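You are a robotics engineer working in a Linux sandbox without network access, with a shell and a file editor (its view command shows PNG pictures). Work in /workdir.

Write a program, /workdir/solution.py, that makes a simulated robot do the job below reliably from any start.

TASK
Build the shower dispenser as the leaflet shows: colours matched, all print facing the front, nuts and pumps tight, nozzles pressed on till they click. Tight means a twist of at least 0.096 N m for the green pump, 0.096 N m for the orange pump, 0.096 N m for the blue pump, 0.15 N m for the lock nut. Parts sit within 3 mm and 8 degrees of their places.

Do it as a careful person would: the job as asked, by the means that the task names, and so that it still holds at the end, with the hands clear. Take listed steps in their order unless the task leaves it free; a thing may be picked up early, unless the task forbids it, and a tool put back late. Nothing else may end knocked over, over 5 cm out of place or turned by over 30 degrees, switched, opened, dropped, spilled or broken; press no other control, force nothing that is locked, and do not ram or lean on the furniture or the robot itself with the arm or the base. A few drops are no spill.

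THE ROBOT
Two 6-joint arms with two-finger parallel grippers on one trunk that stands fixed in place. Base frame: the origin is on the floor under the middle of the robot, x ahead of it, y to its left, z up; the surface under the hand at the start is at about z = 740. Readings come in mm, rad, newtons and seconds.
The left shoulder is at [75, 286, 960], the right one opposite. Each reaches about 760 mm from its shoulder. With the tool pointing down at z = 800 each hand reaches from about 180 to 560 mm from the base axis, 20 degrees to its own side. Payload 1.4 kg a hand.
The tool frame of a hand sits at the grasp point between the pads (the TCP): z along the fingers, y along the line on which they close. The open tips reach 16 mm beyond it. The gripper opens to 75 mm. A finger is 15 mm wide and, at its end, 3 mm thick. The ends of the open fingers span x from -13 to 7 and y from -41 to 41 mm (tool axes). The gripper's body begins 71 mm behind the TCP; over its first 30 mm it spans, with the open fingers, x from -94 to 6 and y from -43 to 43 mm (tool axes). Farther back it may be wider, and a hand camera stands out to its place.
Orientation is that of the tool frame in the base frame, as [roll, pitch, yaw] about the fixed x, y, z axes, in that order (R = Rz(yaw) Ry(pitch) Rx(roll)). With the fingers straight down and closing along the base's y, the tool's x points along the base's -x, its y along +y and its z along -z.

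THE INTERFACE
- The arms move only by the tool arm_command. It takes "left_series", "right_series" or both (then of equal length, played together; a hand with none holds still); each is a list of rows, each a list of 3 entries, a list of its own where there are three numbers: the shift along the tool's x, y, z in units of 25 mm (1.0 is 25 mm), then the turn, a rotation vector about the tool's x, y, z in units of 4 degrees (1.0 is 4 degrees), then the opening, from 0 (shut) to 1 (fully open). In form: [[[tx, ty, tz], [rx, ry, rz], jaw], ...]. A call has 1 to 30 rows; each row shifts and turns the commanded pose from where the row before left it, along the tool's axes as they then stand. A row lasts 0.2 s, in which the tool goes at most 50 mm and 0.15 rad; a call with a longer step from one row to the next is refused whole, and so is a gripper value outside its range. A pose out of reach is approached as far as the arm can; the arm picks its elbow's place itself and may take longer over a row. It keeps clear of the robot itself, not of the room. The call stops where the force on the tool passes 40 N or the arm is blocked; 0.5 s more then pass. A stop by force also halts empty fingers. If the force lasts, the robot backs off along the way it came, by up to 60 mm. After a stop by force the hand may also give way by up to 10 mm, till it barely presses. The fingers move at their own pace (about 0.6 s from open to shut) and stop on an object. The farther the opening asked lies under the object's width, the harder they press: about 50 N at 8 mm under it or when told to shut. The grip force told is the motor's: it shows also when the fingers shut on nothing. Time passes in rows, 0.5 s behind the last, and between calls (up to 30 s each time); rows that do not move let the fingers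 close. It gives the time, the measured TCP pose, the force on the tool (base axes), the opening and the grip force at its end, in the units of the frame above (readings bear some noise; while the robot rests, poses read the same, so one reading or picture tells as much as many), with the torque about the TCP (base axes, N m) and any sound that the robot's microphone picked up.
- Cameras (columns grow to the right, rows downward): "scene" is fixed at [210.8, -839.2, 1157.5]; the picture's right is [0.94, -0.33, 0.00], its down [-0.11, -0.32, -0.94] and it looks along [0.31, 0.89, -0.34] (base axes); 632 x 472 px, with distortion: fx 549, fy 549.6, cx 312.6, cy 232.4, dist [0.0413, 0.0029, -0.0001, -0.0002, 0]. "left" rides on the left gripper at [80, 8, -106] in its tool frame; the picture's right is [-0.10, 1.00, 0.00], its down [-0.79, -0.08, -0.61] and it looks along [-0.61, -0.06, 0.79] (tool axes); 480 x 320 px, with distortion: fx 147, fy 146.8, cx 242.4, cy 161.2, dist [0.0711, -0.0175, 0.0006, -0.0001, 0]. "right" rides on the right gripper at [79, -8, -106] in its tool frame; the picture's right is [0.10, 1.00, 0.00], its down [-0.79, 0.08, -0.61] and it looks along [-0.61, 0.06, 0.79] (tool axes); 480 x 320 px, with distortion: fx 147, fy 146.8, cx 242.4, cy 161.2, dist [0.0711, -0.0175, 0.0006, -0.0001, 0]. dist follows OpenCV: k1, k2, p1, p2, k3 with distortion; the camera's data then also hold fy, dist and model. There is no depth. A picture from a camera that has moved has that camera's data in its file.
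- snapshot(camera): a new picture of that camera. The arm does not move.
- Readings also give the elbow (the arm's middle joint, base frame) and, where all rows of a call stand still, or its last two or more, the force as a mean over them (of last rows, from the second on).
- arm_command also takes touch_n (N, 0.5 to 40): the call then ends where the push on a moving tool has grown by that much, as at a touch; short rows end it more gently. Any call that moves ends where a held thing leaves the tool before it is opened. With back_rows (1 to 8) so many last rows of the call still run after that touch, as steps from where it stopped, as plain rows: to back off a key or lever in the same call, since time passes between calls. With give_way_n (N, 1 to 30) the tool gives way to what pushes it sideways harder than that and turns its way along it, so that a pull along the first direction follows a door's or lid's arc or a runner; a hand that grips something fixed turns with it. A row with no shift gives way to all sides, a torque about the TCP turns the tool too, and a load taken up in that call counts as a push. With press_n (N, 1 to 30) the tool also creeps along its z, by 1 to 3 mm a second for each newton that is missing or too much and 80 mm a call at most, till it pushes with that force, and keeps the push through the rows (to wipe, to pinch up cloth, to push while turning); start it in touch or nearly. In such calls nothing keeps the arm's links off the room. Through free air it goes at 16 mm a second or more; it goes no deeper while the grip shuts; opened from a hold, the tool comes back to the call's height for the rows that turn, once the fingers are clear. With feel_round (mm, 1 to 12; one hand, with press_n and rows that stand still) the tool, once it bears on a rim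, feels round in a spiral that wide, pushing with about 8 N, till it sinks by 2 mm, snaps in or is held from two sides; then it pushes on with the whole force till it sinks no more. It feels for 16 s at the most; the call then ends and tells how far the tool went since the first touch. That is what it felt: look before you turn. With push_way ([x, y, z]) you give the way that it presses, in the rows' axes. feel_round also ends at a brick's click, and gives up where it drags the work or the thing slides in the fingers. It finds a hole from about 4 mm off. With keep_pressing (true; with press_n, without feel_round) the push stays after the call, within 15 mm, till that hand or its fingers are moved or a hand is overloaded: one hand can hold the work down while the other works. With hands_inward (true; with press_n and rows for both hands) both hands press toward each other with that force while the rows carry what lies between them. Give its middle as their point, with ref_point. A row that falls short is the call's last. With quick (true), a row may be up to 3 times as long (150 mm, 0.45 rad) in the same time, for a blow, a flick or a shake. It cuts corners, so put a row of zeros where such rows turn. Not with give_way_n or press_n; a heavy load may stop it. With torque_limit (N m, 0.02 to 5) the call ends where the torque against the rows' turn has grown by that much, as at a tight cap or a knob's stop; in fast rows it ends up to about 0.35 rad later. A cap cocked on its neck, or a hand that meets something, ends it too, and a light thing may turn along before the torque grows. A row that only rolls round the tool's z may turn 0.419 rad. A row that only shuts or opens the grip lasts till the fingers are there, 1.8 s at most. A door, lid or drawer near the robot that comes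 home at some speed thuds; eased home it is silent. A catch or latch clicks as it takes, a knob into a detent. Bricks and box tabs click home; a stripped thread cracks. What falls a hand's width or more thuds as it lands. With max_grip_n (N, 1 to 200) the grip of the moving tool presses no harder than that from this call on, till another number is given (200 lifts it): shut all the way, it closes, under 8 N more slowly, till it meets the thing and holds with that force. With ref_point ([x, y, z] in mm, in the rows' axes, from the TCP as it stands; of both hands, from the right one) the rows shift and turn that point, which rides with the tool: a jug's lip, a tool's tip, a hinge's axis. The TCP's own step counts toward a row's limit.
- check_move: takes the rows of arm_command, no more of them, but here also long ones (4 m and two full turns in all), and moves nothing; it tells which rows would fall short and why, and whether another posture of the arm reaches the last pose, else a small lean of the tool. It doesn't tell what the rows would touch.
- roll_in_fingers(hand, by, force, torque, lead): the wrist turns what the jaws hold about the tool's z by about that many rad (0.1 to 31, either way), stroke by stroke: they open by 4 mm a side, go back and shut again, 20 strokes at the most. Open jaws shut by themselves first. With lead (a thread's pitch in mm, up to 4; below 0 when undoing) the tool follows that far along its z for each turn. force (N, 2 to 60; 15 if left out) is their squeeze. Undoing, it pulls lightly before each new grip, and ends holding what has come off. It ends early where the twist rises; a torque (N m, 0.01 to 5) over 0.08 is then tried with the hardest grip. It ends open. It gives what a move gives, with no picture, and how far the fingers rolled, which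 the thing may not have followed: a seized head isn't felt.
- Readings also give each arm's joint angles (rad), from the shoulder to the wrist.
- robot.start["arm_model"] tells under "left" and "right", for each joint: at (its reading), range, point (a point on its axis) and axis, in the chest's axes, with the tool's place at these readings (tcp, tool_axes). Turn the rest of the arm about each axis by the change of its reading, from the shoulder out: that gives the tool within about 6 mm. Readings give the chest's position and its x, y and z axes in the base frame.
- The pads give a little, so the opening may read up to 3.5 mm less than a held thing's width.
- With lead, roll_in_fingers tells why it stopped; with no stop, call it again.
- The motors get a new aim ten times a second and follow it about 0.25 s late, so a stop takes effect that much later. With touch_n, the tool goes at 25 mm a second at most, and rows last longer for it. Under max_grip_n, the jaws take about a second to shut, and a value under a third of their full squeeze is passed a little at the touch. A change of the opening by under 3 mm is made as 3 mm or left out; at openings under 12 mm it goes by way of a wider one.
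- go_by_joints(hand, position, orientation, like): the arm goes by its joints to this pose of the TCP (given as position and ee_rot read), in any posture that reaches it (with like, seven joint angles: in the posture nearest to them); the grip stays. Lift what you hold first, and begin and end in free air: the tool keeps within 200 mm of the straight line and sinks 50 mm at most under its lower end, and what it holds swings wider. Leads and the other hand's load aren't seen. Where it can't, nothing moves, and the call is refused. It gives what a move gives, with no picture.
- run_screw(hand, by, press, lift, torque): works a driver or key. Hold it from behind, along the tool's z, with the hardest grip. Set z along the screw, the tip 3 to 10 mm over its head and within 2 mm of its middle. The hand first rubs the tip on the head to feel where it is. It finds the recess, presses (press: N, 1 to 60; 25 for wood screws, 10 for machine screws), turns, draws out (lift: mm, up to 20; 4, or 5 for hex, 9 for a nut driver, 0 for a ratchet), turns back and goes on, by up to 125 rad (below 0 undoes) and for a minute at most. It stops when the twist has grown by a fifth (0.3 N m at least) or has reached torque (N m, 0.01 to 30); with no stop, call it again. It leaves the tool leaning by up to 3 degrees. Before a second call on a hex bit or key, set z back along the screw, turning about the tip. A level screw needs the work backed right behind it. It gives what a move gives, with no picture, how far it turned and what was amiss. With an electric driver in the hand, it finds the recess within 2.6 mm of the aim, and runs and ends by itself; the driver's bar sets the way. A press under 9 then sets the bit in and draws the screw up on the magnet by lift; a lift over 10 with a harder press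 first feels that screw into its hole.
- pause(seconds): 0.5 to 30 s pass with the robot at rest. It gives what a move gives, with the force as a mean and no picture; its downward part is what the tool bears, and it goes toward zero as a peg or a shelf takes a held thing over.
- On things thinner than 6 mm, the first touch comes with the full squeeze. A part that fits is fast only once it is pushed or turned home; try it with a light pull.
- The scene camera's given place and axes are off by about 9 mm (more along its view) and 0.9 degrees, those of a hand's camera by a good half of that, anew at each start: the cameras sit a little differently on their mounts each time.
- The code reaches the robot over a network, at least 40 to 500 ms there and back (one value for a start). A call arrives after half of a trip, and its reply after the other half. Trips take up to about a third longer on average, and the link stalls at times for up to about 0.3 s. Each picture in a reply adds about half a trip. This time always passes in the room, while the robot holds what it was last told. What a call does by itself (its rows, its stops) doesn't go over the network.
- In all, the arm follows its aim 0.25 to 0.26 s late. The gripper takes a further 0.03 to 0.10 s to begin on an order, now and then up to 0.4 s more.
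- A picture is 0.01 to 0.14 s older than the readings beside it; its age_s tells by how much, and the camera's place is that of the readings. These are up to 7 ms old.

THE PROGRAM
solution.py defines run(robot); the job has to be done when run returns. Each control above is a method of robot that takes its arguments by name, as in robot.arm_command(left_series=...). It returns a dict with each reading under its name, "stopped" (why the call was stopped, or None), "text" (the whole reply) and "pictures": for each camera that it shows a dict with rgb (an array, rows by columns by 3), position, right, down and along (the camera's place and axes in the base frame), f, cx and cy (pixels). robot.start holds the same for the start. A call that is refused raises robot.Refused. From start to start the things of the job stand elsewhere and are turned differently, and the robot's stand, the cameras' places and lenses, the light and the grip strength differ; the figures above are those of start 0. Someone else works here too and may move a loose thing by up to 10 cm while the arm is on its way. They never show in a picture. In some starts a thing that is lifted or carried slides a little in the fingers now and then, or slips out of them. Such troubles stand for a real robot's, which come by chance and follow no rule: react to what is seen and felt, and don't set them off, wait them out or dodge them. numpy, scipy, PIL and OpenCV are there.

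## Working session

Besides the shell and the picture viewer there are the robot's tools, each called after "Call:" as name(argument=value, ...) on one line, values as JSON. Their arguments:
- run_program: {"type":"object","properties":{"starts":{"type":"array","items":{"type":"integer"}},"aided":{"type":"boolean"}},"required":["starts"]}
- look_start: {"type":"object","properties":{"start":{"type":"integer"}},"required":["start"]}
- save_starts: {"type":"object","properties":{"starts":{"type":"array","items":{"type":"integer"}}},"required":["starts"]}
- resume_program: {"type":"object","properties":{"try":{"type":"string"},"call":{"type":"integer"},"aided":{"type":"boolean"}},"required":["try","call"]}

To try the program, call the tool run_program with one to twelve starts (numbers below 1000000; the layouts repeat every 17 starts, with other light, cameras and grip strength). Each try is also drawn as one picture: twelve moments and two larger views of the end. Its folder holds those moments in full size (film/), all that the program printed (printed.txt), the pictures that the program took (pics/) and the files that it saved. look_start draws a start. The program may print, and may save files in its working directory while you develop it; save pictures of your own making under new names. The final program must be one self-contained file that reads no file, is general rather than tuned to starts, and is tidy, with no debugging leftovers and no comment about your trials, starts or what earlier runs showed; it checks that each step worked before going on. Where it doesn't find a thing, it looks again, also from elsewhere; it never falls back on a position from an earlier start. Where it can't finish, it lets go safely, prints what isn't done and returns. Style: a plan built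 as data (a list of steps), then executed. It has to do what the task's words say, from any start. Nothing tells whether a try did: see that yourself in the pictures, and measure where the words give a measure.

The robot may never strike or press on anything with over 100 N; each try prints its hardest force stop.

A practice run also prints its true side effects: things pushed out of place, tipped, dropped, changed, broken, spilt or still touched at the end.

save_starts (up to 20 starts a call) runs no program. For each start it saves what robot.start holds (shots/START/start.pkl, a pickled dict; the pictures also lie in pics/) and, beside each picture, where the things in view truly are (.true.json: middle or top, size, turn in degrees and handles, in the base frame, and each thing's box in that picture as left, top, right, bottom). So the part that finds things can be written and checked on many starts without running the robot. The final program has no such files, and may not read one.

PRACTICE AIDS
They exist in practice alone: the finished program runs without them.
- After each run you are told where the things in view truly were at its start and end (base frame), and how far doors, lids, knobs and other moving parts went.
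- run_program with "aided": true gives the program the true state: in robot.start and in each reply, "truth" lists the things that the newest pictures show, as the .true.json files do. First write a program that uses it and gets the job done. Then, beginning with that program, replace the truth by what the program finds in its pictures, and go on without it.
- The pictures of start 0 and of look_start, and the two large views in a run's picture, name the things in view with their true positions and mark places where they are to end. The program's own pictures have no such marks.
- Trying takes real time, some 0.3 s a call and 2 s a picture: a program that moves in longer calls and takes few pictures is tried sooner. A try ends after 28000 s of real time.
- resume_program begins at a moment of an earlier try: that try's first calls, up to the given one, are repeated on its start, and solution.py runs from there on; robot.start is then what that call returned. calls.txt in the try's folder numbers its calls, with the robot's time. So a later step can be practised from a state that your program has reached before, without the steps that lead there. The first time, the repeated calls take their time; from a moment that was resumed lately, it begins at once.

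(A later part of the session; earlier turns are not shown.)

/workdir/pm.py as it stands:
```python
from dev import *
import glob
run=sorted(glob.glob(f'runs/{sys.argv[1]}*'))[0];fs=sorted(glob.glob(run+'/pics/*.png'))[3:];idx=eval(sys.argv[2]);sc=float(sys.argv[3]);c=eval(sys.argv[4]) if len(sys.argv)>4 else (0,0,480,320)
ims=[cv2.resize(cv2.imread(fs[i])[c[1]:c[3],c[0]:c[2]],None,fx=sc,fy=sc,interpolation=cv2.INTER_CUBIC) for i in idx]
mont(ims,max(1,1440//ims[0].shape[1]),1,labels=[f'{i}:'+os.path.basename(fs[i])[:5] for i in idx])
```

```bash
cd /workdir && cat src/d_things.py
```

```text
# ---------------------------------------------------------------- the things
# Each has its origin in the middle of its foot, and its front towards its own -y.

POCKETS = dict(zip(COLOURS, (-62.0, 0.0, 62.0)))
POSTS = (-106.0, 106.0)
ROW, SLOT_ROW = 8.0, -33.0
FLOOR, SLOT_TOP, POCKET_TOP, POST_TOP, STUD_TOP, NECK_TOP = 5.6, 15.0, 25.4, 113.6, 131.2, 135.6

PAD = np.array([-1.0, 0, 9])    # the middle of the fingers' ends, in the tool's frame
ALL_ROUND = np.arange(0, 360, 15)
Grasp = namedtuple("Grasp", "pose width cost")

# A thing's shape may fit in several turns, its twins. The sign tells which is the true one: probes on a face
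# and beside them, the face's normal, a test of their colours, and from how far that can be told.
Sign = namedtuple("Sign", "twins inner outer normal test reach")
SURE = 0.8      # the lead in votes that settles it; one near, square look gives one vote


class Kind(Shape):
    """A shape with its marks (patches of one paint that give it away), its ways of resting and its grasps."""

    def __init__(self, solids, marks, rests, grasps=(), weight=0.0, round_=False, sign=None, least=0.45, faces_us=False,
                 slack=0.0, swivel=0.0, parks=None, **lines):
        super().__init__(solids, **lines)
        self.marks, self.rests, self.grasps = marks, rests, grasps
        self.slack = slack      # degrees by which it may lean when it is set down
        self.swivel = swivel * np.eye(6)[5]     # how far it may turn about the upright when it is held by a round part
        self.weight, self.round, self.sign, self.least, self.faces_us = weight, round_, sign, least, faces_us
        self.parks = parks or [pose for pose in rests if apply(pose, self.corners)[:, 2].min() < TABLE + 1]

    def rests_at(self, pose):
        """Whether this pose is one of its ways of resting."""
        return any(norm((pose - rest_)[2] * [60, 60, 60, 1]) < 1 for rest_ in self.rests)


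def rest(height, axis=Z, degrees=0):
    return frame((0, 0, TABLE + height)) @ spun(axis, degrees)


def pinches(tips, width, headings, pitches, best=10, cost=0.0):
    """Grasps that lean about the closing line, with the fingers' lowest corners at the point given."""
    heading, pitch = grid(headings, pitches).T
    rise = 7 * np.cos(pitch * DEG) + np.maximum(8 * np.sin(pitch * DEG), -3 * np.sin(pitch * DEG))
    poses = aimed(tips + np.outer(rise, Z), heading, pitch) @ frame(-PAD)
    return [Grasp(pose, width, cost + abs(lean - best) / 60) for pose, lean in zip(poses, pitch)]


def pinches_lying(rest_, points, height, width, pitches=(-33, -22, -5, 15, 35, 49)):
    """Grasps of a thing that lies on its side: across its axis, at these points of it, this high over the table."""
    heading = np.arctan2(rest_[1, 2], rest_[0, 2]) / DEG
    return [grasp._replace(pose=inverse(rest_) @ grasp.pose) for x, y, _ in apply(rest_, points)
            for grasp in pinches((x, y, TABLE + height), width, (heading, heading + 180), pitches, cost=1.5)]


def on_axis(*heights):
    return np.outer(heights, Z)


def on_front(y, across, up):
    return np.insert(grid(across, up), 1, y, axis=1)


def is_printed(colour, share, inner, outer):
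    """From -1 to 1: whether the inner probes have lost this share of the colour that the outer ones have."""
    plain, inner, outer = (np.log(rgb) - np.log(rgb).mean() for rgb in (SHADES[PAINTS.index(colour)], inner + 2, outer + 2))
    inner, outer = np.array([inner, outer]) @ plain / (plain @ plain)
    return np.clip(2.5 * (outer - inner) / max(outer, 0.4) / share - 1.25, -1, 1)


def is_closed(inner, outer):
    """From -1 to 1: whether the inner colour is as bright as the outer one."""
    return np.clip((0.3 - abs(np.log((inner.mean() + 4) / (outer.mean() + 4)))) / 0.2, -1, 1)


def stand_kind():
    solids, ridges = [block("steel", 0, 0, (0, FLOOR), 240, 88)], []
    for x in POCKETS.values():
        solids.append(block("black", x, SLOT_ROW, (FLOOR, SLOT_TOP), 57, 11))
        ridges.append(loop(np.array([[1, 1], [-1, 1], [-1, -1], [1, -1]]) * 25.25 + [x, ROW], POCKET_TOP))
        for side in (-25.25, 25.25):
            solids += [block("steel", x + side, ROW, (FLOOR, POCKET_TOP), 2.5, 53, drawn=False),
                       block("steel", x, ROW + side, (FLOOR, POCKET_TOP), 53, 2.5, drawn=False)]
    for x in POSTS:
        solids += [rod("steel", x, ROW, (FLOOR, POST_TOP), 13.8), rod("steel", x, ROW, (POST_TOP - 1, STUD_TOP), 7.8, (0, 1))]
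    marks = [Mark(block("grey", 0, 0, (0, 8), 240, 88)), Mark(block("black", 0, SLOT_ROW, (5, 14), 181, 11), 0.3)]
    grasps = [grasp for x in (-31, 31) for grasp in pinches((x, ROW, 10), 14, (90, -90), range(-20, 60, 10))]
    return Kind(solids, marks, [rest(0)], grasps, weight=9.0, ridges=ridges)


def flask_kind(colour):
    solids = [block(colour, 0, 0, (0, 102.8), 46, 46, 5, (3, 4)), rod(colour, 0, 0, (102, 130), 22.9)]
    marks = [Mark(block(colour, 0, 0, (1, 102), 44, 44)), Mark(drum(colour, (104, 130), 23), 0.3)]
    grasps = pinches((0, 0, 108), 22.9, ALL_ROUND, (-42, -25, 0, 15, 25, 35, 50, 60, 70, 80), best=20)
    twins, across = spun(Z, (0, 90, 180, 270)), np.linspace(-13, 13, 5)
    rests = [rest(0), *rest(23, X, 90) @ twins]
    grasps += [grasp for lying in rests[1:] for grasp in pinches_lying(lying, on_axis(50), 17.0, 46, (-15, 10, 35))]
    sign = Sign(twins, on_front(-23, across, np.linspace(40, 84, 8)),
                on_front(-23, across, (18, 26, 96)), -Y, functools.partial(is_printed, colour, 0.9), 700)
    return Kind(solids, marks, rests[:2], grasps, weight=0.6, sign=sign, swivel=0.05, parks=rests, rims=[rim(0, 0, 130, 17)])


def plate_kind(colour):
    twins = np.array([np.eye(4), spun(Z, 180), *[frame(28 * Z) @ spun(axis, 180) for axis in (X, Y)]])
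    flat = rest(1.9, X, -90)
    grasps = pinches((0, 0, 16), 49.2, (90,), (-35, -20, 0, 10, 20, 30, 45, 50, 55), best=45)
    grasps += pinches((0, -2, 22), 49.2, (90,), (30, 45, 55), best=45, cost=3)
    grasps += pinches((0, 0, 16), 3.8, (0,), (-20, 0, 20, 40), cost=0.5)
    grasps += pinches_lying(flat, on_axis(23), 1.0, 49.2)
    grasps = [grasp._replace(pose=twin @ grasp.pose) for twin in twins for grasp in grasps]
    across = np.linspace(-19, 19, 20)
    sign = Sign(twins, on_front(-1.9, across, (17, 18.7, 20.3, 22)), on_front(-1.9, across[::2], (8, 12)), -Y,
                functools.partial(is_printed, colour, 0.5), 280)
    return Kind([block(colour, 0, 0, (0, 28), 49.2, 3.8)], [Mark(block(colour, 0, 0, (5, 28), 49.2, 3.8))],
                [rest(4), rest(0), flat, flat @ twins[1]], grasps, sign=sign)


def bar_kind():
    holes = [(x, 0, 6, 26) for x in POCKETS.values()]
    rims = [rim(*hole) for hole in holes] + [rim(x, 0, 6, 9) for x in POSTS]
    marks = [Mark(block("grey", 0, 0, (0, 6), 240, 40), holes=holes)]
    grasps = [grasp for x, z, cost in ((0, -2.5, 0), (0, 1.5, 2), (-31, 1.5, 3), (31, 1.5, 3), (-85, 1.5, 5), (85, 1.5, 5))
              for grasp in pinches((x, 0, z), 40, (0, 180), range(-10, 60, 10), cost=cost)]
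    grasps += [grasp for y in (-15.7, 15.7) for grasp in pinches((0, y, 0.5), 8.6, (0, 180), (10, 20, 30), cost=2)]    # by a hole
    return Kind([block("black", 0, 0, (0, 6), 240, 40)], marks, [rest(10), rest(0)], grasps, weight=0.5, rims=rims)


def nut_kind():
    twins, lying = np.array([np.eye(4), frame(16 * Z) @ spun(Y, 180)]), rest(10.7, X, 90)
    grasps = pinches((0, 0, 4), 21.4, ALL_ROUND, (-15, 0, 10, 20, 30, 40, 50))
    grasps += [grasp._replace(pose=twins[1] @ grasp.pose) for grasp in pinches((0, 0, 4), 21.4, ALL_ROUND[::2], (-33, 10, 49))]
    grasps += [grasp._replace(pose=spun(Z, yaw) @ grasp.pose) for yaw in ALL_ROUND[::3]
               for grasp in pinches_lying(lying, on_axis(2, 14), 5.0, 21.4)]
    ring = np.c_[outline(2, 2, 1, 8), np.zeros(8)]
    sign = Sign(twins, 1.8 * ring + 16 * Z, 7 * ring + 16 * Z, Z, is_closed, 300)
    return Kind([rod("steel", 0, 0, (0, 16), 21.4, (0, 2))], [Mark(drum("grey", (0, 15), 21))], [rest(0), lying], grasps,
                round_=True, sign=sign, least=0.3, slack=12.0)


def pump_kind(colour):
    solids = [rod(colour, 0, 0, (97.3, 114.3), 31.8, (0, 1.5)), rod(colour, 0, 0, (113, 122.4), 15),
              rod("white", 0, 0, (121, 134), 7.2), rod("white", 0, 0, (80, 98), 12), rod("white", 0, 0, (0, 81), 5.2)]
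    grasps = pinches((0, 0, 101), 31.8, ALL_ROUND, (-42, -30, 0, 10, 20, 30, 40, 52, 62, 72, 82))
    turned = rest(134, Y, 180)
    grasps += [grasp._replace(pose=inverse(turned) @ grasp.pose)
               for grasp in pinches((0, 0, TABLE + 23), 31.8, ALL_ROUND[::2], (30, 50, 58), cost=1.5)]
    marks = [Mark(drum(colour, (97, 115), 32)), Mark(drum("white", (5, 96), 8), 0.8)]
    rests = [rest(10), rest(15.9, X, 90), rest(2.6, X, 82.2), rest(76, X, 123), turned]
    grasps += pinches_lying(rests[1], on_axis(106), 9.0, 31.8)
    return Kind(solids, marks, rests, grasps, round_=True, slack=12.0, parks=rests[1:2])


def nozzle_kind(colour):
    solids = [rod(colour, 0, 0, (0, 17.8), 21.2, (0, 1.5)), tube(colour, (0, -8, 14.7), (0, -26, 14.5), 6),
              tube(colour, (0, -24.8, 14.7), (0, -33, 11.8), 6)]
    marks = [Mark(drum(colour, (0, 18), 21.5)), Mark(block(colour, 0, -24, (11, 17), 6.7, 20), 0.7)]
    headings = [middle + side for middle in (90, -90) for side in range(-30, 31, 15)]
    grasps = pinches((0, 0, 4), 21.2, headings, (-15, 0, 10, 20, 30, 40, 50))
    turned = rest(17.8, Y, 180)
    across = pinches((0, 0, TABLE + 3), 21.2, (90, -90), (-15, 10, 35), cost=1.5)
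    along = pinches((0, -11.9, TABLE + 1), 44.6, (-12, 12, 168, 192), (-33, 49), cost=1.5)
    grasps += [grasp._replace(pose=inverse(turned) @ grasp.pose) for grasp in across + along]
    sides = [rest(10.6, Y, 90 * side) @ spun(Z, 12 * side) for side in (1, -1)]
    grasps += [grasp for side in sides for grasp in pinches_lying(side, on_axis(14) - 11.9 * Y, 2.0, 44.6)]
    return Kind(solids, marks, [rest(0), turned, *sides], grasps, slack=12.0, swivel=0.05)


def rack_kind():
    solids = [block("wood", 0, 0, (0, 4), 180, 62, drawn=False), block("wood", 0, 0, (98.6, 107.4), 180, 39),
              *[block("wood", x, 0, (4, 99), 7.5, 39) for x in (-86, 86)]]
    return Kind(solids, [Mark(block("wood", 0, 0, (0, 107), 180, 42))], [rest(0)])


def holder_kind():
    solids = [block("wood", 0, 0, (0, 4), 240, 24, drawn=False), block("wood", 0, 0, (0, 14), 210, 12, drawn=False)]
    return Kind(solids, [Mark(block("wood", 0, 0, (0, 6), 240, 24))], [rest(0)])


def cradle_kind():
    """The two wooden supports that the bar lies on."""
    supports = [block("wood", x, 0, (0, 13), 14, 62, drawn=False) for x in (-82, 82)]
    return Kind([*supports, block("wood", 0, 0, (0, 4), 164, 14, drawn=False)], [], [rest(0)])


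def leaflet_kind():
    """The slanted board on its foot; its origin is the middle of its lower edge."""
    def prism(paint, *profile):
        return Solid([[x, y, z] for x in (-213, 213) for y, z in profile], paint, drawn=False)

    board = (0, 0), (170, 250), (173, 248), (3, -2)
    return Kind([prism("white", *board, (170, 0))], [Mark(prism("grey", *board))], [rest(0)], faces_us=True)


def hand_solids(side, opening):
    """Fingers, body, and last the camera with its stalk, in the tool's frame."""
    def finger(sign, *sections):
        return Solid([[x, sign * (opening / 2 + y), z] for z, front, back, inner, outer in sections
                      for x in (front, back) for y in (inner, outer)], "black")

    sections = [(16, 7, -4, 0, 3), (-24, 7, -48, 1, 13), (-50, 7, -93, 3, 20), (-71, 7, -94, 3, 20)]
    fingers = [finger(sign, *part) for sign in (-1, 1) for part in (sections[:2], sections[1:])]
    stalk = Solid([[x, 8 * side + y, z + rise] for x, z in ((-20, -108), (80, -118))
                   for y in (-5, 5) for rise in (-5, 5)], "black")
    return [*fingers, block("black", -44, 0, (-88, -71), 100, 86), rod("black", -44, 0, (-195, -88), 62),
            stalk, block("black", 86, 8 * side, (-128, -106), 20, 26)]


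class Thing:
    """A thing of the job, placed in the room, in a hand or on another thing."""

    def __init__(self, name, kind, slot):
        self.name, self.kind, self.slot = name, kind, slot
        self.parent, self.local, self.known = None, frame((400, 0, TABLE)) @ spun(Z, -90), False
        self.votes = np.zeros(len(kind.sign.twins) if kind.sign else 1)     # for each twin being the true one
        self.tried = []         # tool poses at which a hand has reached for it
        self.gripped = frame()  # its pose in the hand as that took it
        self.latched = False    # whether it was heard to click home

    @property
    def pose(self):
        return self.local if self.parent is None else self.parent.pose @ self.local

    @property
    def base(self):
        """The thing that it stands on in the end, or itself."""
        return self.parent.base if isinstance(self.parent, Thing) else self

    @property
    def middle(self):
        return apply(self.pose, self.kind.middle)

    @property
    def sure(self):
        """Whether it is known which way round the thing is."""
        return (self.votes[0] - self.votes[1:] > SURE).all()

    def turn_to(self, twin):
        """Takes this twin for the true one."""
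        twins = self.kind.sign.twins
        order = np.abs((twins[twin] @ twins)[:, None] - twins).sum((2, 3)).argmin(1)
        self.local, self.gripped, self.votes = self.local @ twins[twin], self.gripped @ twins[twin], self.votes[order]

    def turn_like(self, pose):
        """Takes the twin that lies most like this pose; a round thing on its side gets its own y upward."""
        if self.kind.sign:
            self.turn_to(norm(step_between(pose, self.pose @ self.kind.sign.twins)[:, 3:]).argmin())
        if self.kind.round and abs(self.pose[2, 2]) < 0.95:
            self.local = self.local @ frame(rotation=about(Z, np.arctan2(-self.pose[2, 0], self.pose[2, 1])))


def make_things(first_slot):
    kinds = {"stand": stand_kind(), "bar": bar_kind(), "first nut": nut_kind(), "second nut": nut_kind(),
             "rack": rack_kind(), "holder": holder_kind(), "cradle": cradle_kind(), "leaflet": leaflet_kind()}
    for colour in COLOURS:
        kinds |= {f"{colour} flask": flask_kind(colour), f"{colour} nameplate": plate_kind(colour),
                  f"{colour} pump": pump_kind(colour), f"{colour} nozzle": nozzle_kind(colour)}
    return {name: Thing(name, kind, first_slot + 6 * k + np.arange(6)) for k, (name, kind) in enumerate(kinds.items())}
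```

```bash
cd /workdir && python3 pm.py 037_start1115 "[58,59,60,61,62,63,64,65,66]" 1.0 && cp v/m.png v/m1.png && python3 pm.py 037_start1115 "[67,68,69,70,71,72,73,74,75]" 1.0 && cp v/m.png v/m2.png; ls runs/037_start1115/pics/*.png | wc -l; ls runs/037_start1115
```

```text
192
calls.txt
film
film.png
pics
printed.txt
solution.py
```

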